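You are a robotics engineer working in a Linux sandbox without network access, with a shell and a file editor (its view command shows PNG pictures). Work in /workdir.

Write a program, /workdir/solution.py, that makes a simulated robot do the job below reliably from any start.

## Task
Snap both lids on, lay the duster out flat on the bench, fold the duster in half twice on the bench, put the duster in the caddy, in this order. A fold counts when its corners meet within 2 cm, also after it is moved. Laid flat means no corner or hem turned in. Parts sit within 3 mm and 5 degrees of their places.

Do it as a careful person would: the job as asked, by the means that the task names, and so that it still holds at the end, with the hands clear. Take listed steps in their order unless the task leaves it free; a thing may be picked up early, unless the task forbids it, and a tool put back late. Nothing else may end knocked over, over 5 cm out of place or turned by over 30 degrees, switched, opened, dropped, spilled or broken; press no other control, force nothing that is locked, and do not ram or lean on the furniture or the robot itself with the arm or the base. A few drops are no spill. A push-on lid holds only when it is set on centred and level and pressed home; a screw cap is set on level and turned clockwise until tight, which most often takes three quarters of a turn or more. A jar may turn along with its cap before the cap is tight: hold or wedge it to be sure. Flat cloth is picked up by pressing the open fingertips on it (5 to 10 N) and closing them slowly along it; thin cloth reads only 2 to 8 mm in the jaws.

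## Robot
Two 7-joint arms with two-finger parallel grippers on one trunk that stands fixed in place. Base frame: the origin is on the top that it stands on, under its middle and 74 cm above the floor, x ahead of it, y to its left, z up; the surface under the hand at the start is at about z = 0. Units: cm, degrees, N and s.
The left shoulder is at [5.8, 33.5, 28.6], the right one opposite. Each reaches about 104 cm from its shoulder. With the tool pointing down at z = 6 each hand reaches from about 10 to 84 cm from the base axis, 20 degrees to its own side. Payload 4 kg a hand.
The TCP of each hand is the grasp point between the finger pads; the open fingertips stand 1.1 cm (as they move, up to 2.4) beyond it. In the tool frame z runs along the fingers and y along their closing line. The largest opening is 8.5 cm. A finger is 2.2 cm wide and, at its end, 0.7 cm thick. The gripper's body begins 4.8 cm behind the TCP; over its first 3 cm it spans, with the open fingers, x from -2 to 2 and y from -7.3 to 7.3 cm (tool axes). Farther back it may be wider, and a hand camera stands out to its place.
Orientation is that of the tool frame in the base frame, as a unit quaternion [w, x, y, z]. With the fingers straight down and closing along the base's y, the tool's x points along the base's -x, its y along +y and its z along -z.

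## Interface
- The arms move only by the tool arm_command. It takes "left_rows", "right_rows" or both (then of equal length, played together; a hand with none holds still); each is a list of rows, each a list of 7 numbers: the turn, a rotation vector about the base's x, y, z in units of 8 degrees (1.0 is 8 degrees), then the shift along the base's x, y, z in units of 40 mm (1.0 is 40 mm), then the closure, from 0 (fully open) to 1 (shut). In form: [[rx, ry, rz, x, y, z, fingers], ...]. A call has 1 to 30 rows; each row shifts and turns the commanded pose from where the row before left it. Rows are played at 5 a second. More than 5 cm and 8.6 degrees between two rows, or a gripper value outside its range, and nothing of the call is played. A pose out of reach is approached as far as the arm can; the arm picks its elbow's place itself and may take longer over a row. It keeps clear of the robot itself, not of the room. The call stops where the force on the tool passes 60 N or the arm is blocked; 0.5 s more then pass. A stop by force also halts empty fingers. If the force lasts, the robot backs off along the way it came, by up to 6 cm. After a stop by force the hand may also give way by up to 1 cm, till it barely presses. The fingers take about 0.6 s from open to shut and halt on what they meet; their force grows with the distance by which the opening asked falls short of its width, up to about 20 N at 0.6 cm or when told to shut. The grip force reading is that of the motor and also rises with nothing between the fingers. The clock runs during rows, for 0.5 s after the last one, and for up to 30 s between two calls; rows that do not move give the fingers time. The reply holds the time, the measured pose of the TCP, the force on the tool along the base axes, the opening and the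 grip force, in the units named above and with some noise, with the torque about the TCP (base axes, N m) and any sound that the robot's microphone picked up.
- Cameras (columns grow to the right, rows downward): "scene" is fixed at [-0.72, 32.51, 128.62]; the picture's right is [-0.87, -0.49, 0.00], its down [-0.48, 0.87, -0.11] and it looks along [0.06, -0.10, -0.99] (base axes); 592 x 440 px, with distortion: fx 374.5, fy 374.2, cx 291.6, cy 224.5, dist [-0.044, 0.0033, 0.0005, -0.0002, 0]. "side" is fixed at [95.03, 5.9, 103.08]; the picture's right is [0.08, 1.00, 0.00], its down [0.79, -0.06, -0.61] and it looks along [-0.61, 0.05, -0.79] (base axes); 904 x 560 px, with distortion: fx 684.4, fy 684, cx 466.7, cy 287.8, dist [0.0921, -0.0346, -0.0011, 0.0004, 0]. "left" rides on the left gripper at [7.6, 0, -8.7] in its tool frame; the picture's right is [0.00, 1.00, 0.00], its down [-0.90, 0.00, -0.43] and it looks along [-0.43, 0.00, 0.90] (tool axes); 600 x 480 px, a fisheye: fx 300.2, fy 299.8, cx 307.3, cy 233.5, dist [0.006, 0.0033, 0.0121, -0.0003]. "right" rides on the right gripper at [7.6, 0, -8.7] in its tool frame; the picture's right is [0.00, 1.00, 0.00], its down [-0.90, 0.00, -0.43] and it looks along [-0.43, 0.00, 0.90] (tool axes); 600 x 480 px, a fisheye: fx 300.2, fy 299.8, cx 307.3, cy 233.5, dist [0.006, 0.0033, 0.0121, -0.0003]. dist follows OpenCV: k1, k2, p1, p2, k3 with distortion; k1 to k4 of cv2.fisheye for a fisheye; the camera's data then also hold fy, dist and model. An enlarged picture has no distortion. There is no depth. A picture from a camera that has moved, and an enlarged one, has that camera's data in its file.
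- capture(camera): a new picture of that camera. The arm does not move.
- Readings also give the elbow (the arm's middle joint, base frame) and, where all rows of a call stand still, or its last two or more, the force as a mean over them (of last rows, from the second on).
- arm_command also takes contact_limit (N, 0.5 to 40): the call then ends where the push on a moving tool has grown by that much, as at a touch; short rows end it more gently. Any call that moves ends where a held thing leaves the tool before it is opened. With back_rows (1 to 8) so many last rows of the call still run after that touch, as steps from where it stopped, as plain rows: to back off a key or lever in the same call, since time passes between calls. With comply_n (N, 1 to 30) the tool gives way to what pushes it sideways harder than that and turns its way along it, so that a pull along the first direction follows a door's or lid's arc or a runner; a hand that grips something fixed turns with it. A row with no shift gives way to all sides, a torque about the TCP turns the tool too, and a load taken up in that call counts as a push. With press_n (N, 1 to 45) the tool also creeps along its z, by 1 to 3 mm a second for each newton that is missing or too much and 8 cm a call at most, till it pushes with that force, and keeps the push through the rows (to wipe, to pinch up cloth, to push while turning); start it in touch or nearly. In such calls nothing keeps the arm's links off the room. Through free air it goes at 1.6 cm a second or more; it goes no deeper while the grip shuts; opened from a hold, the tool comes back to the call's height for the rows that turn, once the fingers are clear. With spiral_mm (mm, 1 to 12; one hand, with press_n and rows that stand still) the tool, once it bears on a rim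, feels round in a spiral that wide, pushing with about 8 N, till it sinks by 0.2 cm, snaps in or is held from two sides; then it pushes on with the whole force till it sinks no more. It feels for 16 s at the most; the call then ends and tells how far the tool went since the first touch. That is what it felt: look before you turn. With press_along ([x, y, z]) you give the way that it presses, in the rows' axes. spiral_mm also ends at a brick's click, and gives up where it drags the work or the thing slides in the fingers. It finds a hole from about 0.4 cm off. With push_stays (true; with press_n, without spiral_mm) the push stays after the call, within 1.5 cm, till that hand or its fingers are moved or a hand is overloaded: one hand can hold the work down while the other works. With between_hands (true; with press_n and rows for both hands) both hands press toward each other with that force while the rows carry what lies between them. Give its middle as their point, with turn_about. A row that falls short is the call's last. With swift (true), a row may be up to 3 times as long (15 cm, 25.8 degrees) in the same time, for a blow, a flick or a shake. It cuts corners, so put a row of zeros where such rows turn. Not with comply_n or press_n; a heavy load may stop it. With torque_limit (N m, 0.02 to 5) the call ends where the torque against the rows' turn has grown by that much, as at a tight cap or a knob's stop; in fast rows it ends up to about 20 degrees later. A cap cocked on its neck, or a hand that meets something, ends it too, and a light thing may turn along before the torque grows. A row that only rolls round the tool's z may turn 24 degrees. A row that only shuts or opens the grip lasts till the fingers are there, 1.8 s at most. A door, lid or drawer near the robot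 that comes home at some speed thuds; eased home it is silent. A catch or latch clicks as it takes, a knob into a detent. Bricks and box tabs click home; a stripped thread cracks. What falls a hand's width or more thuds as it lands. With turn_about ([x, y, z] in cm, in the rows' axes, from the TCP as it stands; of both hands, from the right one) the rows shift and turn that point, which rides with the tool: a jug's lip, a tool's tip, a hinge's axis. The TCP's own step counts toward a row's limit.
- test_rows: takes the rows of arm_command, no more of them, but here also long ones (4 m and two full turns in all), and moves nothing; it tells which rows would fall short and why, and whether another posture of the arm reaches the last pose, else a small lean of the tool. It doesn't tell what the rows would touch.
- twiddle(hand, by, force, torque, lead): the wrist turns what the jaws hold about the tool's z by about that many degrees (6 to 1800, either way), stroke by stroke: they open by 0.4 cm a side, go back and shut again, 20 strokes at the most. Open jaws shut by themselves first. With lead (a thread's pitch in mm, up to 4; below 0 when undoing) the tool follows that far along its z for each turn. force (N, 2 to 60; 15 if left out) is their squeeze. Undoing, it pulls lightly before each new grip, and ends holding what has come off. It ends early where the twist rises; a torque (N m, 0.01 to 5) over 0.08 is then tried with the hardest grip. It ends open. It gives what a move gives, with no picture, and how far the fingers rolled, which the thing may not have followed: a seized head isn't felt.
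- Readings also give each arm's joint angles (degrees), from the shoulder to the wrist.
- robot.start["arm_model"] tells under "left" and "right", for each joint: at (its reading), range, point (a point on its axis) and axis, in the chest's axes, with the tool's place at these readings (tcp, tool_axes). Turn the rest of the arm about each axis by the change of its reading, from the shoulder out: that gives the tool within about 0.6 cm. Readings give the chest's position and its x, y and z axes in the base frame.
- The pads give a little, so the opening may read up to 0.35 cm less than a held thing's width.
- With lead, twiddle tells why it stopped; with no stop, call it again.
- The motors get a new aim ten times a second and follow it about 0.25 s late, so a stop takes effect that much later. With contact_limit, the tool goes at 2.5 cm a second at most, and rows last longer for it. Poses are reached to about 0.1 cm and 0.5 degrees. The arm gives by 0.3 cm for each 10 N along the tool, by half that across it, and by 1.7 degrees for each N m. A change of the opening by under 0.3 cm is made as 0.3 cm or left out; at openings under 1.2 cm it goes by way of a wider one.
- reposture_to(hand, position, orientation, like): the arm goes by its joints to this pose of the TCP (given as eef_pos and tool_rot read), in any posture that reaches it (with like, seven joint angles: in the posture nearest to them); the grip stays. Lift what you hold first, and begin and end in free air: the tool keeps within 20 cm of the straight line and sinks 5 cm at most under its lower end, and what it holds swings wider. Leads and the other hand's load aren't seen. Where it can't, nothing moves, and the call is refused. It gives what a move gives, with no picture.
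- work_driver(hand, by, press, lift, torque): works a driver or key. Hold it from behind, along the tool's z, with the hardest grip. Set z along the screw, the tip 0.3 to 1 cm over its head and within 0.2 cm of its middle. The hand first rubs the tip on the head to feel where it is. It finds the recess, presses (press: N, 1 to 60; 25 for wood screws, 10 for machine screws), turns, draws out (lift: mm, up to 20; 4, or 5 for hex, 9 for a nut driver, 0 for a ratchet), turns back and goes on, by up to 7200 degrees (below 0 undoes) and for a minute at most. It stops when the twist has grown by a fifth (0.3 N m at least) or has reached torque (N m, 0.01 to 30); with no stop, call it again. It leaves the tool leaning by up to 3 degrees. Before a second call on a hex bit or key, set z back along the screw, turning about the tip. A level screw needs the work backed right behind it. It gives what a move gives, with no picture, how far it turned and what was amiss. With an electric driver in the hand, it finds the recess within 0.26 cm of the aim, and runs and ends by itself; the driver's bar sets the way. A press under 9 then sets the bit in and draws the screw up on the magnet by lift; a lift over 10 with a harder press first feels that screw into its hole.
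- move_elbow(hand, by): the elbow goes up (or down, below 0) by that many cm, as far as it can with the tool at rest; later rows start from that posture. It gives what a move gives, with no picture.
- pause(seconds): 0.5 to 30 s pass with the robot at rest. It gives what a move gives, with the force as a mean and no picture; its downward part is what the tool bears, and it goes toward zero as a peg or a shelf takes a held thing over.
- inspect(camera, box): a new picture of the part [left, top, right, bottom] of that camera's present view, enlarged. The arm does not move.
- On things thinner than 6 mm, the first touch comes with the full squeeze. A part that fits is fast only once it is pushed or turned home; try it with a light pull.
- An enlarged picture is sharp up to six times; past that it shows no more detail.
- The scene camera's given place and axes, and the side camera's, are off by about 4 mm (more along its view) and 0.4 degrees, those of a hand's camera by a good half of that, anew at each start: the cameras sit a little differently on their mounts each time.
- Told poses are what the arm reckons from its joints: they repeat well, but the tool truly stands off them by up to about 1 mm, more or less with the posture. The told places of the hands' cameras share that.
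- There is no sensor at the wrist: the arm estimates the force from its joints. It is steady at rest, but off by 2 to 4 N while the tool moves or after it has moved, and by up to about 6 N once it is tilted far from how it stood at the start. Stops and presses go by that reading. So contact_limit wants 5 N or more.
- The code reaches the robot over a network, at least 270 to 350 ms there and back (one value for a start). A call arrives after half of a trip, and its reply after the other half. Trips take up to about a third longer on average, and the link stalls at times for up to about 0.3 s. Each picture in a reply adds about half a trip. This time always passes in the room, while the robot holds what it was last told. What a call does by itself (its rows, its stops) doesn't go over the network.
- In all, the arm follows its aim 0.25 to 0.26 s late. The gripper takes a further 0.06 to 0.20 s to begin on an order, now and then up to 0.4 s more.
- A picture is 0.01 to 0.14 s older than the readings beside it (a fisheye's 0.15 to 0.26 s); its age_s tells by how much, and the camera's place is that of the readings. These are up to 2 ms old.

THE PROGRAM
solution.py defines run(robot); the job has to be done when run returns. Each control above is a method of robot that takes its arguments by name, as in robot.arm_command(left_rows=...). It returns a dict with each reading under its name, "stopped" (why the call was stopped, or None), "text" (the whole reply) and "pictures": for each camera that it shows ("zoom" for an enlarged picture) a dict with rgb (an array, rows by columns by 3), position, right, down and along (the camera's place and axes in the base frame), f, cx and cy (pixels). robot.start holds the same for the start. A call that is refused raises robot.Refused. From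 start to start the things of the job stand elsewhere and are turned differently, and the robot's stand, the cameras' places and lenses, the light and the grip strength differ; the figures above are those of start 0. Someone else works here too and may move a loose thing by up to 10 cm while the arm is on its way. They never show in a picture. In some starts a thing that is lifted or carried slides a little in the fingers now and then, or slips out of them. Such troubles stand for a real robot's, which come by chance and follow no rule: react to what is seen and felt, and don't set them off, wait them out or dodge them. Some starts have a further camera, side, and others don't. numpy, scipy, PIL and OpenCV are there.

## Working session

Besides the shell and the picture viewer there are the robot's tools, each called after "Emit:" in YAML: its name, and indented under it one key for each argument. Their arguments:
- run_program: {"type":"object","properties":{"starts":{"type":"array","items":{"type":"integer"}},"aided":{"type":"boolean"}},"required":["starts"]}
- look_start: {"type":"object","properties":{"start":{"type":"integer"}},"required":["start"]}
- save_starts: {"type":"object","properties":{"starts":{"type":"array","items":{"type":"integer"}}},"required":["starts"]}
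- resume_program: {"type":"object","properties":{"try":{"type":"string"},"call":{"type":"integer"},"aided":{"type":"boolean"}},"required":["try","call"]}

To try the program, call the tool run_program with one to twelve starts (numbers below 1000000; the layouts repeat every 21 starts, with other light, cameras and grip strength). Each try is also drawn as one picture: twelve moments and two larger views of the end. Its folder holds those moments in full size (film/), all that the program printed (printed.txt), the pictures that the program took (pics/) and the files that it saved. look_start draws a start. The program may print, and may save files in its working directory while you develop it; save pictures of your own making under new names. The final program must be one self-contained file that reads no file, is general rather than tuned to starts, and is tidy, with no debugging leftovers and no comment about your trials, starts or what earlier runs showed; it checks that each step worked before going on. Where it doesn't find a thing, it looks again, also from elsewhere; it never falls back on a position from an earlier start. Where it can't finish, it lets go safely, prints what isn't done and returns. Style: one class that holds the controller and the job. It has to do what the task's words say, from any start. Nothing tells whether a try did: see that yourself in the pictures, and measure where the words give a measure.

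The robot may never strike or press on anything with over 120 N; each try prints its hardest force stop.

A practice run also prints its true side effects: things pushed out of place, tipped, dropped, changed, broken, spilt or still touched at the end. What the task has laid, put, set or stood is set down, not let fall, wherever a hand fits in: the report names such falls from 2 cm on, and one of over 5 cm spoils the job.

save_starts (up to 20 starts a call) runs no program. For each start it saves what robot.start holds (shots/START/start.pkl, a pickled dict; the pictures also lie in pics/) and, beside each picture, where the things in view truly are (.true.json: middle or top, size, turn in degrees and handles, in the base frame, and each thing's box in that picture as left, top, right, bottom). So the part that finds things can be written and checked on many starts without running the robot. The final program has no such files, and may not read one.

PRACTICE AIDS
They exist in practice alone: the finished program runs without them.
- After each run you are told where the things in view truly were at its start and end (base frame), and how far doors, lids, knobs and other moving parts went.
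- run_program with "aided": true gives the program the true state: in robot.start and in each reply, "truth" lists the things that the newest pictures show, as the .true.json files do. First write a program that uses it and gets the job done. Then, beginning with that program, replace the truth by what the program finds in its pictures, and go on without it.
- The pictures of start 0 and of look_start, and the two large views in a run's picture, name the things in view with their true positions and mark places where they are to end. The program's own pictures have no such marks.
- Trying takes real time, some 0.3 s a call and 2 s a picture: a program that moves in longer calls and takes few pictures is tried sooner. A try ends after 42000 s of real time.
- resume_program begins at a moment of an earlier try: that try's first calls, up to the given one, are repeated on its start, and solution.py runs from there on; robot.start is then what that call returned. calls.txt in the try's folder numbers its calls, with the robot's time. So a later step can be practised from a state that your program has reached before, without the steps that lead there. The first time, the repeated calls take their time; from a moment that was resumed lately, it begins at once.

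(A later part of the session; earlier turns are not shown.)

```bash
cd /workdir && cat src/motion.py src/dev.py
```

```text
class Job:
    """The controller of both arms, and the job that it does with them.

    A hand's aim is [x, y, z, yaw, lean_x, lean_y, opening]. Yaw is kept unwrapped so that the
    wrist never turns through its stop.
    """

    def __init__(self, robot):
        self.robot = robot
        self.reading = robot.start
        self.shoulder, self.aim = {}, {}
        chest = np.array(robot.start['chest position'])
        for hand, sense in zip(HANDS, (-1, 1)):
            self.shoulder[hand] = chest + [SHOULDER_AHEAD, -sense * SHOULDER_ASIDE, 0.0]
            opening = self.opening(hand)
            self.aim[hand] = np.array([0, 0, 0, 0, 0, 0, 0.0 if opening < 1.5 else min(opening, FULL_OPENING)])
            self.resync(hand)
        self.setup()

    # ------------------------------------------------------------------ readings

    def position(self, hand):
        return np.array(self.reading[hand + '_eef_pos'], float)

    def opening(self, hand):
        return self.reading[hand + '_gripper_width']

    def force(self, hand):
        return np.array(self.reading[hand + '_contact_force'], float)

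    def azimuth(self, hand, point):
        return bearing(np.asarray(point[:2]) - self.shoulder[hand][:2])

    def resync(self, hand):
        """Take the measured pose as the hand's aim."""
        w, x, y, z = self.reading[hand + '_tool_rot']
        rotation = Rotation.from_quat([x, y, z, w])
        up = -rotation.apply([0, 0, 1])
        lean = unit(up[:2]) * np.degrees(np.arccos(np.clip(up[2], -1, 1)))
        yaw = (tool_rotation(0, lean).inv() * rotation).as_rotvec(degrees=True)[2]
        roll = self.reading[hand + '_joint angles'][6] * (1 if hand == 'right' else -1)
        about = self.azimuth(hand, self.position(hand)) + roll - 180
        self.aim[hand][:6] = [*self.position(hand), about + wrap(-yaw - about), *lean]

    # ------------------------------------------------------------------ reach

    def in_reach(self, hand, point, lean, margin=0.0):
        """Whether the elbow and the wrist's bend stay within their ranges at this pose."""
        wrist = wrist_of(point, lean) - self.shoulder[hand]
        up = unit(wrist_of(point, lean) - point)
        span = np.linalg.norm(wrist)
        if not 24.9 + margin < span < 72.6 - margin or np.linalg.norm(wrist[:2]) < 14:
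            return False
        bend = np.arccos((span ** 2 + FOREARM ** 2 - UPPER_ARM ** 2) / (2 * span * FOREARM))
        rise = np.arcsin(wrist[2] / span) - bend
        forearm = np.array([*(unit(wrist[:2]) * np.cos(rise)), np.sin(rise)])
        return np.degrees(np.arccos(-forearm @ up)) < 113 - margin

    def lean_for(self, hand, point, wish=(0.0, 0.0)):
        """The lean nearest to the wished one with which the hand reaches a point, or None."""
        outward = heading(self.azimuth(hand, point))
        for amount in np.arange(0, 46, 1.0):
            for sign in (1, -1):
                lean = np.asarray(wish) + sign * amount * outward
                if self.in_reach(hand, point, lean):
                    return lean
        return None

    def pose(self, hand, xy, z, yaw=None, opening=None, lean=(0.0, 0.0)):
        """An aim at this place, leaning only as far as reach demands."""
        aim = self.aim[hand]
        point = [xy[0], xy[1], z]
        reachable = self.lean_for(hand, point, lean)
        return np.array([*point, aim[3] if yaw is None else yaw, *(lean if reachable is None else reachable),
                         aim[6] if opening is None else opening])

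    def yaw_for(self, hand, xy, yaw, period=360.0, prefer=-180.0):
        """The turn equal to yaw (within the period) that is nearest a chosen point of the wrist's range."""
        middle = self.azimuth(hand, xy) + prefer
        return middle + wrap(yaw - middle, period)

    def tip_poses(self, places, height, opening, like=None):
        """Aims that put fingertips at places {hand: (xy, yaw)} with the wrists apart, or None."""
        choices = []
        for hand, (xy, yaw) in places.items():
            if abs(yaw - self.azimuth(hand, xy) + 180) > 165:
                return None
            aims = [tip_pose(xy, height, yaw, opening, tilt) for tilt in range(-36, 37, 2)]
            wish = np.zeros(2) if like is None else like[hand][4:6]
            choices.append([(distance(aim[4:6], wish) ** 2, wrist_of(aim[:3], aim[4:6]), aim)
                            for aim in aims if self.in_reach(hand, aim[:3], aim[4:6], 0.3)])
        apart = [both for both in itertools.product(*choices) if len(both) < 2 or distance(both[0][1], both[1][1]) > WRIST_GAP]
        if not apart:
            return None
        best = min(apart, key=lambda both: sum(choice[0] for choice in both))
        return {hand: choice[2] for hand, choice in zip(places, best)}

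    # ------------------------------------------------------------------ motion

    def paths(self, legs, step, turn_step):
        """Each hand's aims, one a row, through waypoints; a leg may give its own step or rows."""
        hands = [hand for hand in HANDS if any(hand in leg for leg in legs)]
        paths = {hand: [self.aim[hand]] for hand in hands}
        for leg in legs:
            count = leg.get('rows', 1)
            for hand in hands:
                change = leg.get(hand, paths[hand][-1]) - paths[hand][-1]
                turn = abs(change[3]) + np.linalg.norm(change[4:6])
                count = max(count, np.linalg.norm(change[:3]) / leg.get('step', step), turn / turn_step)
            for hand in hands:
                last = paths[hand][-1]
                paths[hand] += list(np.linspace(last, leg.get(hand, last), int(np.ceil(count - 1e-6)) + 1)[1:])
        return paths

    def can_move(self, *legs):
        """Whether the robot finds every one of these waypoints in reach."""
        paths = self.paths([{hand: leg[hand] for hand in HANDS if hand in leg} for leg in legs], 40.0, 70.0)
        rows = {hand + '_rows': [row_between(*pair) for pair in zip(path, path[1:])][:30] for hand, path in paths.items()}
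        text = self.robot.test_rows(**rows)['text']
        if 'every row is in reach' not in text: self.note('TEST', text[:300])  #DEV
        return 'every row is in reach' in text

    def move(self, *legs, step=4.5, **options):
        """Go through waypoints, each of which gives hands their next aim. True if the hands got there."""
        paths = self.paths(legs, step, 8.2)
        self.heard = ''
        for first in range(0, len(next(iter(paths.values()))) - 1, 30):
            parts = {hand: path[first:first + 31] for hand, path in paths.items()}
            rows = {hand + '_rows': [row_between(*pair) for pair in zip(part, part[1:])] for hand, part in parts.items()}
            self.reading = self.robot.arm_command(**rows, **options)
            self.heard += ' '.join(line for line in self.reading['text'].splitlines() if line.startswith('heard'))
            self.aim.update({hand: part[-1].copy() for hand, part in parts.items()})
            self.trace(paths, options)  #DEV
            short = any(distance(self.aim[hand][:3], self.position(hand)) > 1.5 for hand in parts)
            if self.reading['stopped'] or short:
                for hand in parts:
                    self.resync(hand)
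                return False
        return True

    def straighten(self, hand):
        """Bring an arm whose elbow has swung aside back to its upright posture."""
        if abs(self.reading[hand + '_joint angles'][2]) < 45:
            return
        aim = self.park(hand)
        aim[3] = self.yaw_for(hand, aim[:2], aim[3], 360.0)
        sense, azimuth = (1 if hand == 'right' else -1), self.azimuth(hand, aim[:2])
        x, y, z, w = tool_rotation(aim[3], aim[4:6]).as_quat()
        like = [sense * azimuth, 20.0, 0.0, 90.0, 0.0, 70.0, sense * (aim[3] - azimuth + 180)]
        try:
            self.reading = self.robot.reposture_to(hand=hand, position=aim[:3].tolist(), orientation=[w, x, y, z], like=like)
        except self.robot.Refused as error:
            self.note('REPOSTURE refused', error)  #DEV
            return
        self.note('REPOSTURE', hand, self.reading[hand + '_joint angles'], self.reading['text'][:200])  #DEV
        self.resync(hand)

    def shifted(self, hand, x=0.0, y=0.0, z=0.0, opening=None):
        aim = self.aim[hand] + [x, y, z, 0, 0, 0, 0]
        if opening is not None:
            aim[6] = opening
        return aim

    def picture(self, camera):
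        reply = self.robot.capture(camera=camera)
        self.truth = reply.get('truth', self.truth)  #DEV
        return reply['pictures'][camera]

    def enlarged(self, camera, view, points):
        """An enlarged picture of the part of a camera's view that holds these points."""
        pixels = project(view, points)
        rows, columns = view['rgb'].shape[:2]
        low, high = np.maximum(pixels.min(0), 0), np.minimum(pixels.max(0), [columns - 1, rows - 1])
        reply = self.robot.inspect(camera=camera, box=[int(value) for value in (*low, *high)])
        self.truth = reply.get('truth', self.truth)  #DEV
        return reply['pictures']['zoom']

    truth = None
    t0 = None
    def note(self, *a):
        with open('log.txt', 'a') as f: print(*a, file=f)
    def trace(self, paths, options):
        import time
        r = self.reading
        if r.get('truth'): self.truth = r['truth']
        now = time.time(); self.t0 = self.t0 or now
        s = f"  . t={r['clock']} ({now-self.t0:.0f}s)"
        for h in paths:
            s += f" {h[0].upper()} {np.round(self.position(h),1).tolist()} y{self.aim[h][3]:.0f} l{np.linalg.norm(self.aim[h][4:6]):.0f} F{np.round(self.force(h)).astype(int).tolist()} w{self.opening(h)} g{r[h+'_grip_force']}"
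            e = distance(self.position(h), self.aim[h][:3])
            if e > 0.5 and not r['stopped']: s += f' OFF{e:.1f}'
        if options: s += ' ' + str(options)
        ex = [l for l in r['text'].split('\n') if not l.startswith(('left_', 'right_', 'chest', 'clock', 'right joints', 'left joints'))]
        self.note(s, ' | '.join(ex)[:330])
    def things(self, name):
        return [t for t in (self.truth or self.robot.start.get('truth') or []) if t['name'] == name]
    def du(self, tag=''):
        t = self.things('duster')
        if not t: return None
        t = t[0]
        c = np.array(t['own_corners']); d = lambda i, j: round(distance(c[i], c[j]), 1)
        self.note('DUSTER', tag, 'own', t['own_corners'], 'open', t['lies_open'], 'top', t['top_z'], 'sides', d(0, 1), d(1, 2), d(2, 3), d(3, 0), 'diag', d(0, 2), d(1, 3))
        return np.array(t['own_corners'])
    nsave = 0
    def dump(self, pic, tag, marks=(), low=(14, -12), high=(58, 56), outline=None):
        import pickle
        self.nsave += 1
        t = self.things('duster')
        col, _ = top_view(pic, low, high, 0.2, 0.125)
        im = np.ascontiguousarray(col.clip(0, 255).astype(np.uint8)[:, :, ::-1])
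        px = lambda p: (int((p[1]-low[1])*8), int((p[0]-low[0])*8))
        if outline is not None:
            for p in outline[::2]: im[min(max(px(p)[1], 0), im.shape[0]-1), min(max(px(p)[0], 0), im.shape[1]-1)] = 0
        if t:
            for k, c in enumerate(t[0]['own_corners']):
                cv2.circle(im, px(c), 3, (255, 0, 0), 1); cv2.putText(im, f'{k}', px(np.add(c, 0.5)), 0, 0.6, (255, 0, 0), 2)
        for m in marks: cv2.circle(im, px(m), 6, (0, 0, 255), 2)
        cv2.imwrite(f'v{self.nsave:02d}_{tag}.png', im)
        pickle.dump(dict(pic=pic, truth=t), open(f'v{self.nsave:02d}_{tag}.pkl', 'wb'))
    def true_free(self):
        t = [t for t in self.things('caddy') if 'top' in t][0]
        ex = heading(t['yaw'] + 180); c = np.array(t['top'][:2]) + 3.6*left_of(ex)
        return max((c + a*13.5*ex + b*15*left_of(ex))[1] for a in (-1, 1) for b in (-1, 1))
    def key(self):
        return int(round(self.robot.start['pictures']['scene']['position'][0]*100 + self.robot.start['pictures']['scene']['position'][1]*100))

    views = {}
    def peek(self, tag, centre, size=9.0, camera='side'):
        if camera not in self.views or camera in HANDS:
            try: self.views[camera] = self.picture(camera)
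            except self.robot.Refused: camera = 'scene'; self.views[camera] = self.picture(camera)
        view = self.views[camera]
        c = np.array([*centre[:2], centre[2] if len(centre) > 2 else 1.5])
        pts = [c + size*(a*np.array(view['right']) + b*np.array(view['down'])) for a in (-1, 1) for b in (-.75, .75)]
        z = self.enlarged(camera, view, pts)
        self.nsave += 1
        cv2.imwrite(f'p{self.nsave:02d}_{tag}.png', cv2.resize(z['rgb'][:, :, ::-1], (480, 360), interpolation=cv2.INTER_AREA))
    filming = False
    def film(self, tag):
        if self.filming:
            hs = [h for h in HANDS if self.opening(h) < 7] or HANDS
            c = np.mean([self.position(h) for h in hs], 0)
            self.peek(tag, [c[0], c[1], c[2]/2], 26.0)
```

```bash
cd /workdir && cat src/cloth.py
```

```text
    # ------------------------------------------------------------------ handling cloth

    def park(self, hand):
        """An aim that keeps a hand out of the way and out of the other's view."""
        xy = self.shoulder[hand][:2] + ([34.0, 12.0] if hand == 'left' else [32.0, 14.0])
        return self.pose(hand, xy, 26.0, opening=FULL_OPENING)

    def see_cloth(self, near):
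        """The duster's outline, seen from above by the left hand, or None."""
        for attempt in range(4):
            spot = np.array([np.clip(near[0], 30, 44) + 0.5, np.clip(near[1], -2, 45)])
            yaw = self.yaw_for('left', spot, 180)
            self.move({'right': self.park('right'), 'left': self.shifted('left', z=max(0.0, 15 - self.aim['left'][2]))},
                      {'left': self.pose('left', spot, 35 + 2 * attempt, yaw, FULL_OPENING)}, {'rows': 2})
            view = self.picture('left')
            mask, whole = cloth_mask(view)
            if mask is None:
                near = np.array([38.0, (40.0, 0.0, 20.0, 20.0)[attempt]])
                continue
            outline = outline_of(mask)
            self.seen = view
            if whole or attempt == 3:
                return outline
            near = (outline.min(0) + outline.max(0)) / 2
        return None

    def holds(self, hand):
        return self.opening(hand) > 0.06

    def press(self, hands, force):
        """Lower the fingertips the last bit, till each hand bears on the bench with about this force."""
        rest = {hand: self.force(hand)[2] for hand in hands}
        for _ in range(6):
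            legs = {}
            for hand in hands:
                miss = force - (self.force(hand)[2] - rest[hand])
                if abs(miss) > 2.0:
                    legs[hand] = self.shifted(hand, z=-(0.4 if miss > force - 1.5 else np.clip(miss / 24, -0.5, 0.35)))
            if not legs:
                break
            self.move(legs)

    def sweeps(self, hands, openings, front):
        """Legs that set the fingers to these openings along the bench; only the one toward front moves."""
        legs = []
        for opening in openings:
            legs.append({})
            for hand in hands:
                was = self.aim[hand][6]
                rise = (tip_depth(opening) - tip_depth(was)) * np.cos(np.radians(np.linalg.norm(self.aim[hand][4:6])))
                legs[-1][hand] = self.shifted(hand, *(front * (opening - was) / 2), rise, opening)
        return legs

    def pinch(self, low, front=np.zeros(2), lift=True):
        """From aims just over the cloth: press the open fingertips on it, close them slowly and lift a little."""
        hands = list(low)
        if not self.move(self.above(low), {**low, 'step': 3.0}):
            return False
        self.press(hands, self.var['force'])
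        legs = self.sweeps(hands, [*np.arange(self.aim[hands[0]][6] - self.var['close'], 1.3, -self.var['close']), 0.0], front)
        if self.var.get('press_n'):  #DEV
            for leg in legs:  #DEV
                for hand in hands: leg[hand][2] = self.aim[hand][2]  #DEV
            self.move(*legs, legs[-1], legs[-1], press_n=self.var['force'])  #DEV
            for hand in hands: self.aim[hand][2] = self.position(hand)[2] - 0.03*self.var['force']  #DEV
        else:  #DEV
            self.move(*legs, legs[-1], legs[-1])
        if lift:
            self.move({**{hand: self.shifted(hand, z=2.0) for hand in hands}, 'step': 1.0})
        self.du('pinched'); self.note('PINCH', {h: (int(np.linalg.norm(self.aim[h][4:6])), self.opening(h), self.reading[h + '_grip_force']) for h in hands})  #DEV
        return True

    def above(self, aims, height=13.0):
        return {hand: self.pose(hand, aim[:2], height, aim[3], aim[6], aim[4:6]) for hand, aim in aims.items()}

    def release(self, hands, front=np.zeros(2)):
        """Open fingers that rest on the cloth, which smooths their pinch out, and rise."""
        self.move(*self.sweeps(hands, np.arange(1.3, PINCH + 1.3, 0.7), front))
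        self.move({**{hand: self.shifted(hand, z=3.0) for hand in hands}, 'step': 1.5}, self.above({hand: self.sweeps([hand], [self.aim[hand][6]], front)[0][hand] for hand in hands}))

    def put_back(self, hands, front=np.zeros(2)):
        """Lower fingers that have just pinched onto the bench again, and let go."""
        self.move({**{hand: self.shifted(hand, z=-2.0) for hand in hands}, 'step': 1.0})
        self.release(hands, front)

    def laying(self, places, way, hang, drag, floor):
        """Legs that draw hanging cloth down along a way, to end with the fingertips at places; or None."""
        legs, like = [], None
        for angle in np.radians([90, 78, 64, 48, 30, 10, 0]):
            back = (hang + drag) * (1 - np.sin(angle))
            height = floor + hang * np.cos(angle) + (3.0 if angle == 0 else 0.0)
            like = self.tip_poses({hand: (xy - back * way, yaw) for hand, (xy, yaw) in places.items()}, height, 0.0, like)
            if like is None:
                return None
            legs.insert(0, {**like, 'step': 1.5 if angle > 1.4 else 3.0})
        return legs

    def drag_out(self, outline, tip):
        """Hang the duster from one tip and draw it out along the bench, so that a corner trails."""
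        spot = pinch_spot(outline, tip['point'], bearing(tip['inward']), self.caution)
        turn = wrap(-90 - bearing(tip['inward']))
        yaw = self.yaw_for('left', spot, bearing(tip['inward']), 180, -180 - turn / 2)
        low = self.tip_poses({'left': (spot, yaw)}, 0.7, PINCH + 1.0)
        end = np.array([38.0, self.free_from + 42])
        legs = self.laying({'left': (end, yaw + turn)}, heading(90), 37.0, 2.0, 0.3)
        if low is None or legs is None or not self.can_move(self.above(low), low):
            return None
        self.dump(self.seen, 'drag', [spot], outline=outline)  #DEV
        if not self.pinch(low):
            return False
        if not self.holds('left'):
            self.put_back(['left'])
            return False
        if not self.move({'left': self.pose('left', spot, 22.0)}, *legs) or not self.holds('left'):
            self.give_up_hold(['left'])
            return False
        self.release(['left'])
        return True

    def give_up_hold(self, hands):
        """After a slip or a stop: lay down whatever is still held, in the open part of the bench."""
        holding = [hand for hand in hands if self.holds(hand)]
        self.note('SLIP', holding)  #DEV
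        if len(holding) == 1:
            hand = holding[0]
            other = HANDS[1 - HANDS.index(hand)]
            self.move({other: self.park(other)})
            way = 1 if hand == 'left' else -1
            middle = np.array([38.0, self.free_from + 20])
            self.move({hand: self.pose(hand, middle - [0, 12 * way], 38.0)}, {hand: self.pose(hand, middle + [0, 16 * way], 3.6)})
        elif holding:
            self.move({hand: self.pose(hand, self.aim[hand][:2], 4.0, lean=self.aim[hand][4:6]) for hand in hands})
        if holding:
            self.release(holding)

    def plan_two(self, spots, front, hang, centre, drag, floor, side_by_side=True):
        """Ways to pinch two spots and lay the cloth down again with its middle at centre, the easiest first."""
        plans = []
        for left, right in (spots, spots[::-1]):
            line, span = bearing(left - right), distance(left, right)
            final = 90.0 if side_by_side else line
            turn = wrap(final - line)
            ways = [heading(bearing(front) + turn)] if front.any() else [heading(final - 90), heading(final + 90)]
            for way in ways:
                end = centre(way)
                starts, ends = {}, {}
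                for hand, spot, sign in zip(HANDS, (left, right), (1, -1)):
                    goal = end + sign * span / 2 * heading(final)
                    shift = (self.azimuth(hand, goal) - self.azimuth(hand, spot) - turn) / 2
                    yaw = self.yaw_for(hand, spot, line + 90 * (1 + sign), 180 if span > 21 else 360, shift - 180)
                    starts[hand], ends[hand] = (spot, yaw), (goal, yaw + turn)
                low = self.tip_poses(starts, 0.7, PINCH)
                legs = self.laying(ends, way, hang, drag(way), floor) if low else None
                arms = [np.linspace(self.shoulder[hand][:2], starts[hand][0], 30) for hand in HANDS]
                gap = np.linalg.norm(arms[0][:, None] - arms[1][None], axis=2).min()
                if legs and gap > 0.3 * span:
                    leans = sum(np.linalg.norm(aims[hand][4:6]) for aims in (low, legs[-1]) for hand in HANDS)
                    cost = leans + 30 * (1 - gap / span) + (30 if way[0] < -0.5 else 0)
                    plans.append({'cost': cost, 'starts': starts, 'ends': ends, 'low': low, 'way': way, 'front': front,
                                  'lay': (way, hang, drag(way), floor), 'final': final})
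        return sorted(plans, key=lambda plan: plan['cost'])

    def carrying(self, plan, top):
        """Legs that lift both hands from their pinch and turn them, a fixed span apart, to the aims of top."""
        starts = plan['starts']
        middle, line = (starts['left'][0] + starts['right'][0]) / 2, starts['left'][0] - starts['right'][0]
        middle = middle - plan['front'] * PINCH / 2
        turn = top['left'][3] - starts['left'][1]
        goal = (top['left'][:3] + top['right'][:3]) / 2
        legs, like = [], plan['low']
        for done, risen in ((0.0, 0.45), (0.1, 0.75), (0.35, 1.0), (0.68, 1.0)):
            places = {hand: (middle + (goal[:2] - middle) * done + sign * (np.linalg.norm(line) - 0.3) / 2 * heading(bearing(line) + turn * done),
                             starts[hand][1] + turn * done) for hand, sign in zip(HANDS, (1, -1))}
            blend = {hand: plan['low'][hand] + (top[hand] - plan['low'][hand]) * done for hand in HANDS}
            like = self.tip_poses(places, (goal[2] - 2.4) * risen, 0.0, blend)
            if like is None:
                return None
            legs.append({**like, 'step': 3.0})
        return legs + [top]

    def lay_by_two(self, plan, stretch, layers=1):
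        """Pinch by a plan, lift, pull taut and lay down. None if the plan is out of reach, else whether it went well."""
        legs = self.laying(plan['ends'], *plan['lay'])
        lift = self.carrying(plan, legs[0])
        if lift is None or not self.can_move(self.above(plan['low']), plan['low'], *lift, legs[3], legs[-1]):
            return None
        self.note('PLAN', round(plan['cost']), plan['way'].round(1))  #DEV
        self.dump(self.seen, 'two', [plan['starts'][hand][0] for hand in HANDS], outline=self.outline)  #DEV
        if not self.pinch(plan['low'], plan['front']):
            return False
        if min(map(self.opening, HANDS)) < 0.17 * layers:
            self.put_back(HANDS, plan['front'])
            return False
        went = self.move(*lift)
        if went and stretch:
            along = heading(plan['final'])
            self.move({hand: self.shifted(hand, *(sign * stretch / 2 * along)) for hand, sign in zip(HANDS, (1, -1))}, step=0.4, contact_limit=5)
            gained = {hand: (self.position(hand) - legs[0][hand][:3])[:2] @ along for hand in HANDS}
            wider = (gained['left'] - gained['right'] - self.var['slack']) / 2
            self.note('SPAN', round(distance(*[plan['starts'][h][0] for h in HANDS]), 1), round(2 * wider, 1), self.force('left'), self.force('right'))  #DEV
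            ends = {hand: (plan['ends'][hand][0] + sign * wider * along, plan['ends'][hand][1]) for hand, sign in zip(HANDS, (1, -1))}
            legs = self.laying(ends, *plan['lay']) or legs
        self.film('hang'); self.du('hang')  #DEV
        if not (went and all(map(self.holds, HANDS)) and self.move(*legs) and all(map(self.holds, HANDS))):
            self.give_up_hold(HANDS)
            return False
        self.film('laid'); self.du('laid')  #DEV
        return True

    def lay_from(self, outline, first, second):
        """Spread the duster from two tips between which its outline runs anticlockwise.

        A nearly open duster is let go at the bench's front edge, where the pinched hem can drop open.
        """
        line = second['point'] - first['point']
        spots = [pinch_spot(outline, tip['point'], bearing(line), self.caution) for tip in (first, second)]
        if distance(*spots) < 12:
            return None
        last = area_of(outline) > 0.72 * SIDE ** 2 and distance(*spots) > SIDE - 6
        ahead = self.front_edge - (0.3 if last else 8.0)
        plans = self.plan_two(spots, -left_of(unit(spots[1] - spots[0])), SIDE - PINCH - 0.8,
                              lambda way: np.array([ahead if way[0] > 0 else 28.0, self.free_from + SIDE / 2]),
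                              lambda way: ahead - 47.0 + 3.0 if way[0] > 0 else 2.5, 0.03)
        for plan in plans:
            went = self.lay_by_two(plan, 9.0)
            if went:
                self.release(HANDS, plan['way'])
                self.film('released')  #DEV
                if last and plan['way'][0] > 0:
                    self.draw_back()
            if went is not None:
                return went
        return None

    def draw_back(self):
        """Slide the spread duster back from the bench's edge, with fingertips pressed on its near hem."""
        near, ends = self.front_edge - (SIDE - PINCH - 0.8) + 3.0, {}
        for hand, sign in zip(HANDS, (1, -1)):
            spot = np.array([near - 7.5, self.free_from + SIDE / 2 + sign * 11.5])
            ends[hand] = (spot, self.yaw_for(hand, spot, 0.0, 180))
        low = {hand: aim + [7.5, 0, 0, 0, 0, 0, 0] for hand, aim in self.tip_poses(ends, 0.7, 0.0).items()}
        if self.move(self.above(low), {**low, 'step': 3.0}):
            self.press(HANDS, 5.0)
            self.move({**{hand: self.shifted(hand, x=-7.5) for hand in HANDS}, 'step': 1.0})
        self.move({**{hand: self.shifted(hand, z=2.0) for hand in HANDS}, 'step': 1.0}, self.above(self.aim))

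    def slide_off(self, hands, way):
        """Let go of a fold: loosen the fingers and draw them over it, which lays it flat."""
        self.move({hand: self.shifted(hand, *(0.6 * way), 0.3, 1.8) for hand in hands})
        self.move({**{hand: self.shifted(hand, *(4.0 * way), 0.1) for hand in hands}, 'step': 1.0},
                  {hand: self.shifted(hand, *(4.5 * way), 3.0) for hand in hands})
        self.move(self.above({hand: self.aim[hand] for hand in hands}))

    def spread(self):
        """Work the duster flat: draw it out till two tips of one hem show, then lay it down from them."""
        near, drags, self.caution = np.array([34.0, 8.0]), 0, 0.0
        for attempt in range(self.var['tries']):
            self.outline = outline = self.see_cloth(near)
            if outline is None:
                raise Stuck('the duster was not found')
            tips = tips_of(outline)
            corner, hem = flat_faults(outline)
            head = max(tips, key=lambda tip: tip['point'][1]) if drags > 1 else None
            tail = min(tips, key=lambda tip: tip['point'][1]) if drags else None
            edges = whole_edges(outline, tips, [tip for tip in (head, tail) if tip])
            self.du('look'); self.note('SHAPE', round(area_of(outline)), 'faults', round(corner, 2), round(hem, 2), 'drags', drags, 'edges', [round(float(e[0]), 1) for e in edges[:3]])  #DEV
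            if corner < self.var['corner'] and hem < self.var['hem']:
                self.dump(self.seen, 'flat', outline=outline)  #DEV
                return outline
            went = None
            for doubt, first, second in sorted(edges, key=lambda edge: edge[0] + 0.8 * unit(edge[1]['point'] - edge[2]['point'])[1]):
                if went is None and doubt < (3.0, 4.0, 9.0)[min(drags, 2)]:
                    went = self.lay_from(outline, first, second)
            if went is not None:
                drags = 0 if went else drags
            for tip in sorted(tips, key=lambda tip: abs(tip['angle'] - 65) - 100 * (tip is tail)):
                if went is None:
                    went = self.drag_out(outline, tip)
                    drags += bool(went)
            self.caution = 0.0 if went else (self.caution + 0.7) % 2.5
            near = np.array([38.0, self.free_from + 18])
        raise Stuck('the duster is not spread out flat')

    def fold(self, outline, layers):
        """Lift the duster by its middle line, so that its halves meet, and lay it over."""
        quad = fit_quad(outline)
        middles = (quad + np.roll(quad, -1, 0)) / 2
        plans = []
        for first, second in (middles[::2], middles[1::2]):
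            if layers == 1 or distance(first, second) < 0.7 * SIDE:
                inset = 1.6 * unit(second - first)
                home = np.array([39.0, self.free_from + SIDE / 2])
                plans += self.plan_two([first + inset, second - inset], np.zeros(2), SIDE / 2 - PINCH / 2,
                                       lambda way: home + 7.0 * way, lambda way: 3.0, 2 * layers * LAYER - 0.08, layers == 1)
        for plan in sorted(plans, key=lambda plan: plan['cost']):
            went = self.lay_by_two(plan, 0.0, layers)
            if went:
                self.slide_off(HANDS, plan['way'])
                self.fold_way = plan['way']
                self.du('slid')  #DEV
            if went is not None:
                return went
        return False

    def stow(self, outline, corner, place, way):
        """Pinch the folded duster at the corner where its layers end, and lay it down at a place."""
        quad = fit_quad(outline)
        index = np.argmin(np.linalg.norm(quad - corner, axis=1))
        front = unit(quad[index] - quad[index - 2])
        depth = distance(quad[index], quad[index - 2])
        inside = self.var['inside']
        spot = quad[index] - inside * front
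        turn = wrap(bearing(way) - bearing(front))
        goal = place + (depth / 2 - inside) * way
        shift = (self.azimuth('right', goal) - self.azimuth('right', spot) - turn) / 2
        yaw = self.yaw_for('right', spot, bearing(front), 180, shift - 180)
        low = self.tip_poses({'right': (spot, yaw)}, 1.2, PINCH)
        legs = self.laying({'right': (goal, yaw + turn)}, way, depth - inside, 0.0, 0.6 + 4 * LAYER - 0.05)
        if not low or not legs: self.note('NO STOW', spot, goal); return  #DEV
        self.dump(self.seen, 'stow', [spot], outline=outline)  #DEV
        self.move({'left': self.park('left')})
        self.pinch(low)
        self.move({'right': self.pose('right', spot - 6 * front, 18.0), 'step': 2.5}, {'right': self.pose('right', spot - 7 * front, 28.0)},
                  {'right': self.pose('right', legs[0]['right'][:2], 28.0, yaw + turn)})
        self.du('hang')  #DEV
        self.move(*legs)
        self.du('laid')  #DEV
        if self.var['letgo'] == 'reverse':
            self.release(['right'])
        else:
            self.move({'right': self.shifted('right', z=0.5)}, {'right': self.shifted('right', z=0.5, opening=3.0), 'rows': 4})
            self.move(self.above({'right': self.aim['right']}))
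        self.du('left')  #DEV
```

```bash
cd /workdir && cat src/x7.py
```

```text
    def setup(self):
        self.free_from = max(self.true_free() + 4.0, -4.0)
        self.front_edge = 55.5
        self.rng = r = np.random.default_rng(abs(self.key()))
        self.var = dict(force=7.0, close=0.8, slack=0.6, tries=9, corner=1.2, hem=1.3, inside=float(r.choice([3.2, 4.2])), letgo=str(r.choice(['reverse', 'open'])))
    def balance(self, low):
        c = np.array(self.things('duster')[0]['own_corners'])[:, :2]; out = {}
        for h in HANDS:
            p = low[h][:2]; near = c[np.argsort(np.linalg.norm(c - p, axis=1))[:2]]
            out[h[0]] = round(float(((near - p) @ heading(low[h][3] + 90)).sum() * np.sign(heading(low[h][3] + 90)[0])), 1)
        return out
    def cycle(self):
        r = self.rng
        v = dict(force=float(r.choice([5, 8, 12])), close=float(r.choice([0.45, 1.0])), press_n=bool(r.choice([0, 0, 1])))
        opening = float(r.choice([3.4, 4.6, 5.8])); inset = float(r.choice([1.5, 2.6]))
        keep = dict(self.var); self.var.update(v)
        c = np.array(self.things('duster')[0]['own_corners'])[:, :2]
        mids = (c + np.roll(c, -1, 0)) / 2
        L, R = mids[np.argmax(mids[:, 1])], mids[np.argmin(mids[:, 1])]
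        u = unit(L - R); L, R = L - inset*u, R + inset*u
        low = self.tip_poses({'left': (L, self.yaw_for('left', L, bearing(u), 180)), 'right': (R, self.yaw_for('right', R, bearing(u), 180))}, 0.7, opening)
        if low is None: return
        before = self.balance(low)
        if not self.pinch(low, lift=False): return
        self.note('SYM', v, opening, inset, 'before', before, 'after', self.balance(low), [self.opening(h) for h in HANDS])
        self.move(*self.sweeps(HANDS, np.arange(1.3, opening + 1.0, 1.0), np.zeros(2)))
        self.move({**{h: self.shifted(h, z=4.0) for h in HANDS}, 'step': 2.0})
        self.du('reversed')
        self.var = keep
    def work(self):
        self.note('VAR', self.var, self.free_from)
        for hand in HANDS: self.straighten(hand)
        try:
            outline = self.spread()
        except Stuck as e:
            self.note('STUCK', e); self.see_cloth([38, 16]); self.du(); self.dump(self.seen, 'end')
            return
        self.note('FLAT at', self.reading['clock'])
        for k in range(2): self.cycle()
        self.var['force'] = float(self.rng.choice([7, 11]))
        self.outline = outline = self.see_cloth([38, self.free_from + 15]); self.du('look')
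        for layers in (1, 2):
            ok = self.fold(outline, layers)
            self.note('FOLD', layers, ok, self.var['force'])
            self.outline = outline = self.see_cloth([38, self.free_from + 15])
            self.note('SIDES', side_lengths(fit_quad(outline)).round(1))
            if not ok: self.dump(self.seen, 'end'); return
        corner = np.array(self.things('duster')[0]['own_corners'])[:, :2].mean(0)
        t = [t for t in self.robot.start['truth'] if t['name'] == 'caddy' and 'top' in t][0]
        place = np.array(t['top'][:2])
        ways = [heading(t['yaw'] + 45 + 90*k) for k in range(4)]
        self.stow(outline, corner, place, max(ways, key=lambda w: w @ unit(place - self.shoulder['right'][:2])))
        self.move({'right': self.pose('right', place, 26.0)})
        self.peek('end', place, 20, 'right')

def run(robot):
    Job(robot).work()
```

Emit:
run_program:
  starts: [3,6,7,9,10,12,13,14,15,16,17,19]
  aided: true

```text
start 3: the program ran to its end; ended at 340 s after 131 calls; force stops 1, the hardest at 60 N; side effects: none; picture: runs/014_start3/film.png
truly, at the start (base frame, cm): pot lid middle [19.8, -43.4, 3.0], turned 97.0 degrees; pot lid middle [17.2, -22.3, 3.0], turned 97.0 degrees; duster middle [31.4, -6.4, 2.2], its own corners [[35.5, 0.4, 0.1], [40.6, -8.9, 0.1], [28.4, -4.2, 5.1], [23.4, 2.6, 0.1]], 20% lying open; bench top [16.5, 25.0, 0.0], turned -90.0 degrees; caddy top [33.0, -31.1, 0.6], turned -83.0 degrees; caddy middle [29.4, -31.5, 2.3], turned 97.0 degrees; yellow plug middle [35.8, 65.5, 2.1], turned 90.0 degrees
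truly, at the end (base frame, cm): pot lid middle [19.8, -43.4, 3.0], turned 97.0 degrees; pot lid middle [17.2, -22.3, 3.0], turned 97.0 degrees; duster middle [48.6, 10.0, 0.6], its own corners [[36.0, 21.1, 0.4], [45.1, -7.2, 2.4], [47.8, -2.2, 0.2], [50.7, 28.6, 0.1]], 52% lying open; bench top [16.5, 25.0, 0.0], turned -90.0 degrees; caddy top [33.0, -31.1, 0.6], turned -83.0 degrees; caddy middle [29.4, -31.5, 2.3], turned 97.0 degrees

start 6: the program ran to its end; ended at 333 s after 133 calls; force stops 0; side effects: none; picture: runs/014_start6/film.png
truly, at the start (base frame, cm): pot lid middle [27.7, -5.0, 3.0], turned -28.0 degrees; pot lid middle [46.5, -14.9, 3.0], turned -28.0 degrees; duster middle [26.1, 6.4, 2.0], its own corners [[36.5, 10.8, 0.1], [36.4, 1.9, 0.5], [23.7, 10.6, 4.4], [22.5, 14.1, 0.1]], 21% lying open; bench top [16.5, 35.0, 0.0], turned -90.0 degrees; caddy top [30.3, -22.9, 0.6], turned 152.0 degrees; caddy middle [32.0, -19.7, 2.3], turned -28.0 degrees; yellow lead middle [45.3, 79.3, 1.7]; yellow plug middle [35.8, 75.5, 2.1], turned 90.0 degrees; yellow plug middle [35.8, 83.0, 2.1], turned 90.0 degrees; red plug middle [35.8, 87.5, 2.1], turned 90.0 degrees; red lead middle [45.3, 91.2, 1.7]
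truly, at the end (base frame, cm): pot lid middle [27.7, -5.0, 3.0], turned -28.0 degrees; pot lid middle [46.5, -14.9, 3.0], turned -28.0 degrees; duster middle [44.5, 19.1, 0.4], its own corners [[36.1, 34.3, 0.1], [38.5, 34.7, 0.2], [39.3, 3.2, 0.1], [37.1, 3.8, 0.1]], 50% lying open; bench top [16.5, 35.0, 0.0], turned -90.0 degrees; caddy top [30.3, -22.9, 0.6], turned 152.0 degrees; caddy middle [32.0, -19.7, 2.3], turned -28.0 degrees

start 7: the program ran to its end; ended at 312 s after 123 calls; force stops 0; side effects: none; picture: runs/014_start7/film.png
truly, at the start (base frame, cm): pot lid middle [20.1, -13.1, 3.0], turned 7.0 degrees; pot lid middle [41.1, -10.3, 3.0], turned 7.0 degrees; duster middle [32.0, 6.6, 1.9], its own corners [[39.3, 11.2, 0.1], [40.6, 1.4, 0.2], [30.8, 10.8, 4.0], [25.3, 15.1, 0.5]], 20% lying open; bench top [16.5, 35.0, 0.0], turned -90.0 degrees; caddy top [32.5, -26.2, 0.6], turned -173.0 degrees; yellow plug middle [35.8, 75.5, 2.1], turned 90.0 degrees; yellow lead middle [45.3, 79.3, 1.7]; yellow plug middle [35.8, 83.0, 2.1], turned 90.0 degrees; red plug middle [35.8, 87.5, 2.1], turned 90.0 degrees; red lead middle [45.3, 91.2, 1.7]; caddy middle [32.0, -22.6, 2.3], turned 7.0 degrees; red plug middle [35.8, 95.0, 2.1], turned 90.0 degrees; listening rig middle [35.6, 94.5, 7.7], turned 90.0 degrees
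truly, at the end (base frame, cm): pot lid middle [20.1, -13.1, 3.0], turned 7.0 degrees; pot lid middle [41.1, -10.3, 3.0], turned 7.0 degrees; duster middle [46.3, 14.6, 1.1], its own corners [[40.0, 13.7, 0.3], [51.4, 33.2, 0.1], [37.4, 15.1, 0.1], [52.9, -6.0, 0.2]], 40% lying open; bench top [16.5, 35.0, 0.0], turned -90.0 degrees; caddy top [32.5, -26.2, 0.6], turned -173.0 degrees; caddy middle [32.0, -22.6, 2.3], turned 7.0 degrees

start 9: the program ran to its end; ended at 275 s after 107 calls; force stops 1, the hardest at 87 N; side effects: none; picture: runs/014_start9/film.png
truly, at the start (base frame, cm): pot lid middle [22.3, -14.6, 3.0], turned 16.0 degrees; pot lid middle [42.7, -8.7, 3.0], turned 16.0 degrees; duster middle [28.5, 5.2, 1.9], its own corners [[34.4, 6.4, 0.1], [36.9, -1.2, 0.5], [24.2, 9.9, 1.2], [26.1, 16.3, 0.2]], 21% lying open; bench top [16.5, 35.0, 0.0], turned -90.0 degrees; caddy top [36.6, -25.7, 0.6], turned -164.0 degrees; yellow plug middle [35.8, 75.5, 2.1], turned 90.0 degrees; yellow lead middle [45.3, 79.3, 1.7]; yellow plug middle [35.8, 83.0, 2.1], turned 90.0 degrees; red plug middle [35.8, 87.5, 2.1], turned 90.0 degrees; red lead middle [45.3, 91.2, 1.7]; caddy middle [35.6, -22.2, 2.3], turned 16.0 degrees; red plug middle [35.8, 95.0, 2.1], turned 90.0 degrees; listening rig middle [35.5, 94.5, 7.7], turned 90.0 degrees
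truly, at the end (base frame, cm): pot lid middle [22.9, -14.1, 3.0], turned 15.0 degrees; pot lid middle [42.8, -10.0, 3.0], turned 27.0 degrees; duster middle [29.2, 18.5, 1.2], its own corners [[25.7, -2.6, 0.1], [35.3, 17.8, 0.1], [27.9, 35.5, 3.6], [31.7, 20.5, 0.3]], 28% lying open; bench top [16.5, 35.0, 0.0], turned -90.0 degrees; caddy top [37.0, -25.3, 0.6], turned -165.0 degrees; caddy middle [36.0, -21.8, 2.3], turned 15.0 degrees

start 10: the program ran to its end; ended at 312 s after 122 calls; force stops 0; side effects: none; picture: runs/014_start10/film.png
truly, at the start (base frame, cm): pot lid middle [18.0, -21.8, 3.0], turned 55.0 degrees; pot lid middle [30.1, -4.4, 3.0], turned 55.0 degrees; duster middle [26.5, 4.6, 2.0], its own corners [[33.1, 10.0, 0.1], [34.8, -0.4, 0.1], [28.0, 7.9, 4.7], [23.2, 13.1, 0.1]], 19% lying open; bench top [16.5, 35.0, 0.0], turned -90.0 degrees; caddy top [36.0, -21.5, 0.6], turned -125.0 degrees; caddy middle [33.1, -19.4, 2.3], turned 55.0 degrees; yellow plug middle [35.8, 75.5, 2.1], turned 90.0 degrees; yellow lead middle [45.3, 79.3, 1.7]; yellow plug middle [35.8, 83.0, 2.1], turned 90.0 degrees
truly, at the end (base frame, cm): pot lid middle [18.0, -21.8, 3.0], turned 55.0 degrees; pot lid middle [30.1, -4.4, 3.0], turned 55.0 degrees; duster middle [40.3, 20.9, 0.4], its own corners [[52.8, 4.7, 0.1], [25.8, 7.4, 2.3], [27.2, 37.6, 0.4], [52.6, 35.4, 0.7]], 86% lying open; bench top [16.5, 35.0, 0.0], turned -90.0 degrees; caddy top [36.0, -21.5, 0.6], turned -125.0 degrees; caddy middle [33.1, -19.4, 2.3], turned 55.0 degrees

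start 12: the program ran to its end; ended at 302 s after 128 calls; force stops 0; side effects: none; picture: runs/014_start12/film.png
truly, at the start (base frame, cm): pot lid middle [39.5, -37.0, 3.0], turned 159.0 degrees; pot lid middle [19.7, -29.4, 3.0], turned 159.0 degrees; duster middle [26.7, 4.8, 2.4], its own corners [[30.7, 8.7, 0.1], [35.9, 2.5, 0.1], [22.3, 7.9, 5.1], [17.0, 8.1, 0.4]], 19% lying open; bench top [16.5, 35.0, 0.0], turned -90.0 degrees; caddy top [34.8, -19.5, 0.6], turned -21.0 degrees; yellow plug middle [35.8, 75.5, 2.1], turned 90.0 degrees; yellow lead middle [45.3, 79.3, 1.7]; yellow plug middle [35.8, 83.0, 2.1], turned 90.0 degrees
truly, at the end (base frame, cm): pot lid middle [39.5, -37.0, 3.0], turned 159.0 degrees; pot lid middle [19.7, -29.4, 3.0], turned 159.0 degrees; duster middle [28.8, 15.4, 0.7], its own corners [[25.3, -2.1, 0.1], [26.6, 28.0, 0.1], [30.2, 29.8, 0.1], [33.0, 0.2, 0.4]], 43% lying open; bench top [16.5, 35.0, 0.0], turned -90.0 degrees; caddy top [34.8, -19.5, 0.6], turned -21.0 degrees; caddy middle [33.5, -22.9, 2.3], turned 159.0 degrees

start 13: the program ran to its end; ended at 320 s after 118 calls; force stops 0; side effects: none; picture: runs/014_start13/film.png
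truly, at the start (base frame, cm): pot lid middle [38.2, -43.3, 3.0], turned 165.0 degrees; pot lid middle [17.8, -37.7, 3.0], turned 165.0 degrees; duster middle [23.6, -5.3, 2.1], its own corners [[27.3, 0.0, 0.1], [33.7, -6.8, 0.1], [17.6, -1.9, 1.5], [13.8, -1.8, 0.1]], 19% lying open; bench top [16.5, 25.0, 0.0], turned -90.0 degrees; caddy top [31.8, -26.4, 0.6], turned -15.0 degrees; caddy middle [30.9, -29.9, 2.3], turned 165.0 degrees; yellow plug middle [35.8, 65.5, 2.1], turned 90.0 degrees
truly, at the end (base frame, cm): pot lid middle [38.2, -43.3, 3.0], turned 165.0 degrees; pot lid middle [17.8, -37.7, 3.0], turned 165.0 degrees; duster middle [45.6, 10.7, 0.4], its own corners [[41.1, -4.4, 0.2], [39.0, -5.7, 0.2], [35.2, 24.9, 0.1], [41.4, 26.9, 0.1]], 53% lying open; bench top [16.5, 25.0, 0.0], turned -90.0 degrees; caddy top [31.8, -26.4, 0.6], turned -15.0 degrees; caddy middle [30.9, -29.9, 2.3], turned 165.0 degrees

start 14: the program ran to its end; ended at 345 s after 126 calls; force stops 0; side effects: none; picture: runs/014_start14/film.png
truly, at the start (base frame, cm): pot lid middle [47.8, -39.7, 3.0], turned -152.0 degrees; pot lid middle [29.0, -49.6, 3.0], turned -152.0 degrees; duster middle [23.5, -3.5, 2.4], its own corners [[29.7, -3.1, 0.1], [31.5, -10.8, 0.9], [20.5, 0.4, 5.5], [27.0, 5.7, 0.1]], 19% lying open; bench top [16.5, 25.0, 0.0], turned -90.0 degrees; caddy top [31.6, -31.7, 0.6], turned 28.0 degrees; caddy middle [33.3, -34.9, 2.3], turned -152.0 degrees
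truly, at the end (base frame, cm): pot lid middle [47.8, -39.7, 3.0], turned -152.0 degrees; pot lid middle [29.0, -49.6, 3.0], turned -152.0 degrees; duster middle [47.9, 14.7, 1.0], its own corners [[47.3, 30.4, 0.1], [45.5, 18.1, 0.2], [50.6, -6.4, 0.7], [42.7, 12.8, 0.1]], 37% lying open; bench top [16.5, 25.0, 0.0], turned -90.0 degrees; caddy top [31.6, -31.7, 0.6], turned 28.0 degrees; caddy middle [33.3, -34.9, 2.3], turned -152.0 degrees

start 15: the program ran to its end; ended at 313 s after 121 calls; force stops 0; side effects: none; picture: runs/014_start15/film.png
truly, at the start (base frame, cm): pot lid middle [18.9, -43.4, 3.0], turned 78.0 degrees; pot lid middle [23.2, -22.6, 3.0], turned 78.0 degrees; duster middle [23.3, -2.2, 1.8], its own corners [[29.4, 1.8, 0.1], [35.1, -3.5, 1.4], [16.6, -3.6, 0.1], [20.7, 4.6, 0.7]], 26% lying open; bench top [16.5, 25.0, 0.0], turned -90.0 degrees; caddy top [35.3, -35.9, 0.6], turned -102.0 degrees; yellow plug middle [35.8, 65.5, 2.1], turned 90.0 degrees; yellow lead middle [45.3, 69.3, 1.7]; yellow plug middle [35.8, 73.0, 2.1], turned 90.0 degrees
truly, at the end (base frame, cm): pot lid middle [18.9, -43.4, 3.0], turned 78.0 degrees; pot lid middle [23.2, -22.6, 3.0], turned 78.0 degrees; duster middle [47.4, 15.6, 0.8], its own corners [[41.6, 29.5, 0.3], [51.4, 18.0, 0.1], [52.2, -5.1, 0.1], [39.5, 13.3, 0.1]], 35% lying open; bench top [16.5, 25.0, 0.0], turned -90.0 degrees; caddy top [35.3, -35.9, 0.6], turned -102.0 degrees; caddy middle [31.8, -35.2, 2.3], turned 78.0 degrees

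start 16: the program ran to its end; ended at 312 s after 123 calls; force stops 0; side effects: none; picture: runs/014_start16/film.png
truly, at the start (base frame, cm): pot lid middle [28.1, -27.6, 3.0], turned 122.0 degrees; pot lid middle [16.7, -9.7, 3.0], turned 122.0 degrees; duster middle [32.0, 10.1, 2.1], its own corners [[38.5, 11.9, 0.1], [41.6, 5.8, 0.4], [22.8, 13.4, 0.1], [28.1, 20.5, 0.1]], 21% lying open; bench top [16.5, 35.0, 0.0], turned -90.0 degrees; caddy top [34.7, -10.8, 0.7], turned -58.0 degrees; caddy middle [31.7, -12.7, 2.4], turned 122.0 degrees
truly, at the end (base frame, cm): pot lid middle [28.1, -27.6, 3.0], turned 122.0 degrees; pot lid middle [16.7, -9.7, 3.0], turned 122.0 degrees; duster middle [44.3, 25.9, 0.5], its own corners [[36.5, 41.8, 0.1], [38.4, 41.1, 0.1], [38.2, 9.6, 0.1], [37.1, 10.3, 0.4]], 48% lying open; bench top [16.5, 35.0, 0.0], turned -90.0 degrees; caddy top [34.7, -10.8, 0.6], turned -58.0 degrees; caddy middle [31.7, -12.7, 2.3], turned 122.0 degrees

start 17: the program ran to its end; ended at 335 s after 124 calls; force stops 0; side effects: none; picture: runs/014_start17/film.png
truly, at the start (base frame, cm): pot lid middle [21.8, -9.7, 3.0], turned 4.0 degrees; pot lid middle [42.9, -8.3, 3.0], turned 4.0 degrees; duster middle [29.3, 10.9, 2.1], its own corners [[32.3, 15.9, 0.1], [38.3, 9.9, 0.1], [26.6, 12.4, 5.8], [24.0, 19.0, 0.1]], 19% lying open; bench top [16.5, 35.0, 0.0], turned -90.0 degrees; caddy top [33.3, -23.6, 0.6], turned -176.0 degrees; yellow plug middle [35.8, 75.5, 2.1], turned 90.0 degrees; yellow lead middle [45.3, 79.3, 1.7]; caddy middle [33.1, -20.0, 2.3], turned 4.0 degrees; yellow plug middle [35.8, 83.0, 2.1], turned 90.0 degrees; red plug middle [35.8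, 87.5, 2.1], turned 90.0 degrees; red lead middle [45.3, 91.2, 1.7]; red plug middle [35.8, 95.0, 2.1], turned 90.0 degrees; listening rig middle [35.5, 94.5, 7.7], turned 90.0 degrees
truly, at the end (base frame, cm): pot lid middle [21.8, -9.7, 3.0], turned 4.0 degrees; pot lid middle [42.9, -8.3, 3.0], turned 4.0 degrees; duster middle [37.8, 27.9, 1.1], its own corners [[37.8, 33.7, 0.1], [39.3, 7.6, 0.1], [38.4, 32.6, 0.4], [38.4, 44.4, 1.2]], 44% lying open; bench top [16.5, 35.0, 0.0], turned -90.0 degrees; caddy top [33.3, -23.6, 0.6], turned -176.0 degrees; caddy middle [33.1, -20.0, 2.3], turned 4.0 degrees

start 19: the program ran to its end; ended at 346 s after 129 calls; force stops 0; side effects: none; picture: runs/014_start19/film.png
truly, at the start (base frame, cm): pot lid middle [26.9, -27.2, 3.0], turned 82.0 degrees; pot lid middle [29.7, -6.2, 3.0], turned 82.0 degrees; duster middle [35.9, 5.6, 1.9], its own corners [[41.9, 9.0, 0.1], [46.3, 2.3, 0.1], [29.1, 7.1, 0.1], [32.7, 15.5, 0.1]], 25% lying open; bench top [16.5, 35.0, 0.0], turned -90.0 degrees; caddy top [42.8, -18.7, 0.6], turned -98.0 degrees; yellow plug middle [35.8, 75.5, 2.1], turned 90.0 degrees; caddy middle [39.2, -18.2, 2.3], turned 82.0 degrees; yellow lead middle [45.3, 79.3, 1.7]; yellow plug middle [35.8, 83.0, 2.1], turned 90.0 degrees
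truly, at the end (base frame, cm): pot lid middle [26.9, -27.2, 3.0], turned 82.0 degrees; pot lid middle [29.7, -6.2, 3.0], turned 82.0 degrees; duster middle [37.0, 30.9, 1.5], its own corners [[37.8, 11.0, 0.5], [38.0, 28.8, 0.1], [40.8, 44.3, 0.1], [37.8, 38.3, 0.3]], 30% lying open; bench top [16.5, 35.0, 0.0], turned -90.0 degrees; caddy top [42.8, -18.7, 0.6], turned -98.0 degrees; caddy middle [39.2, -18.2, 2.3], turned 82.0 degrees
```

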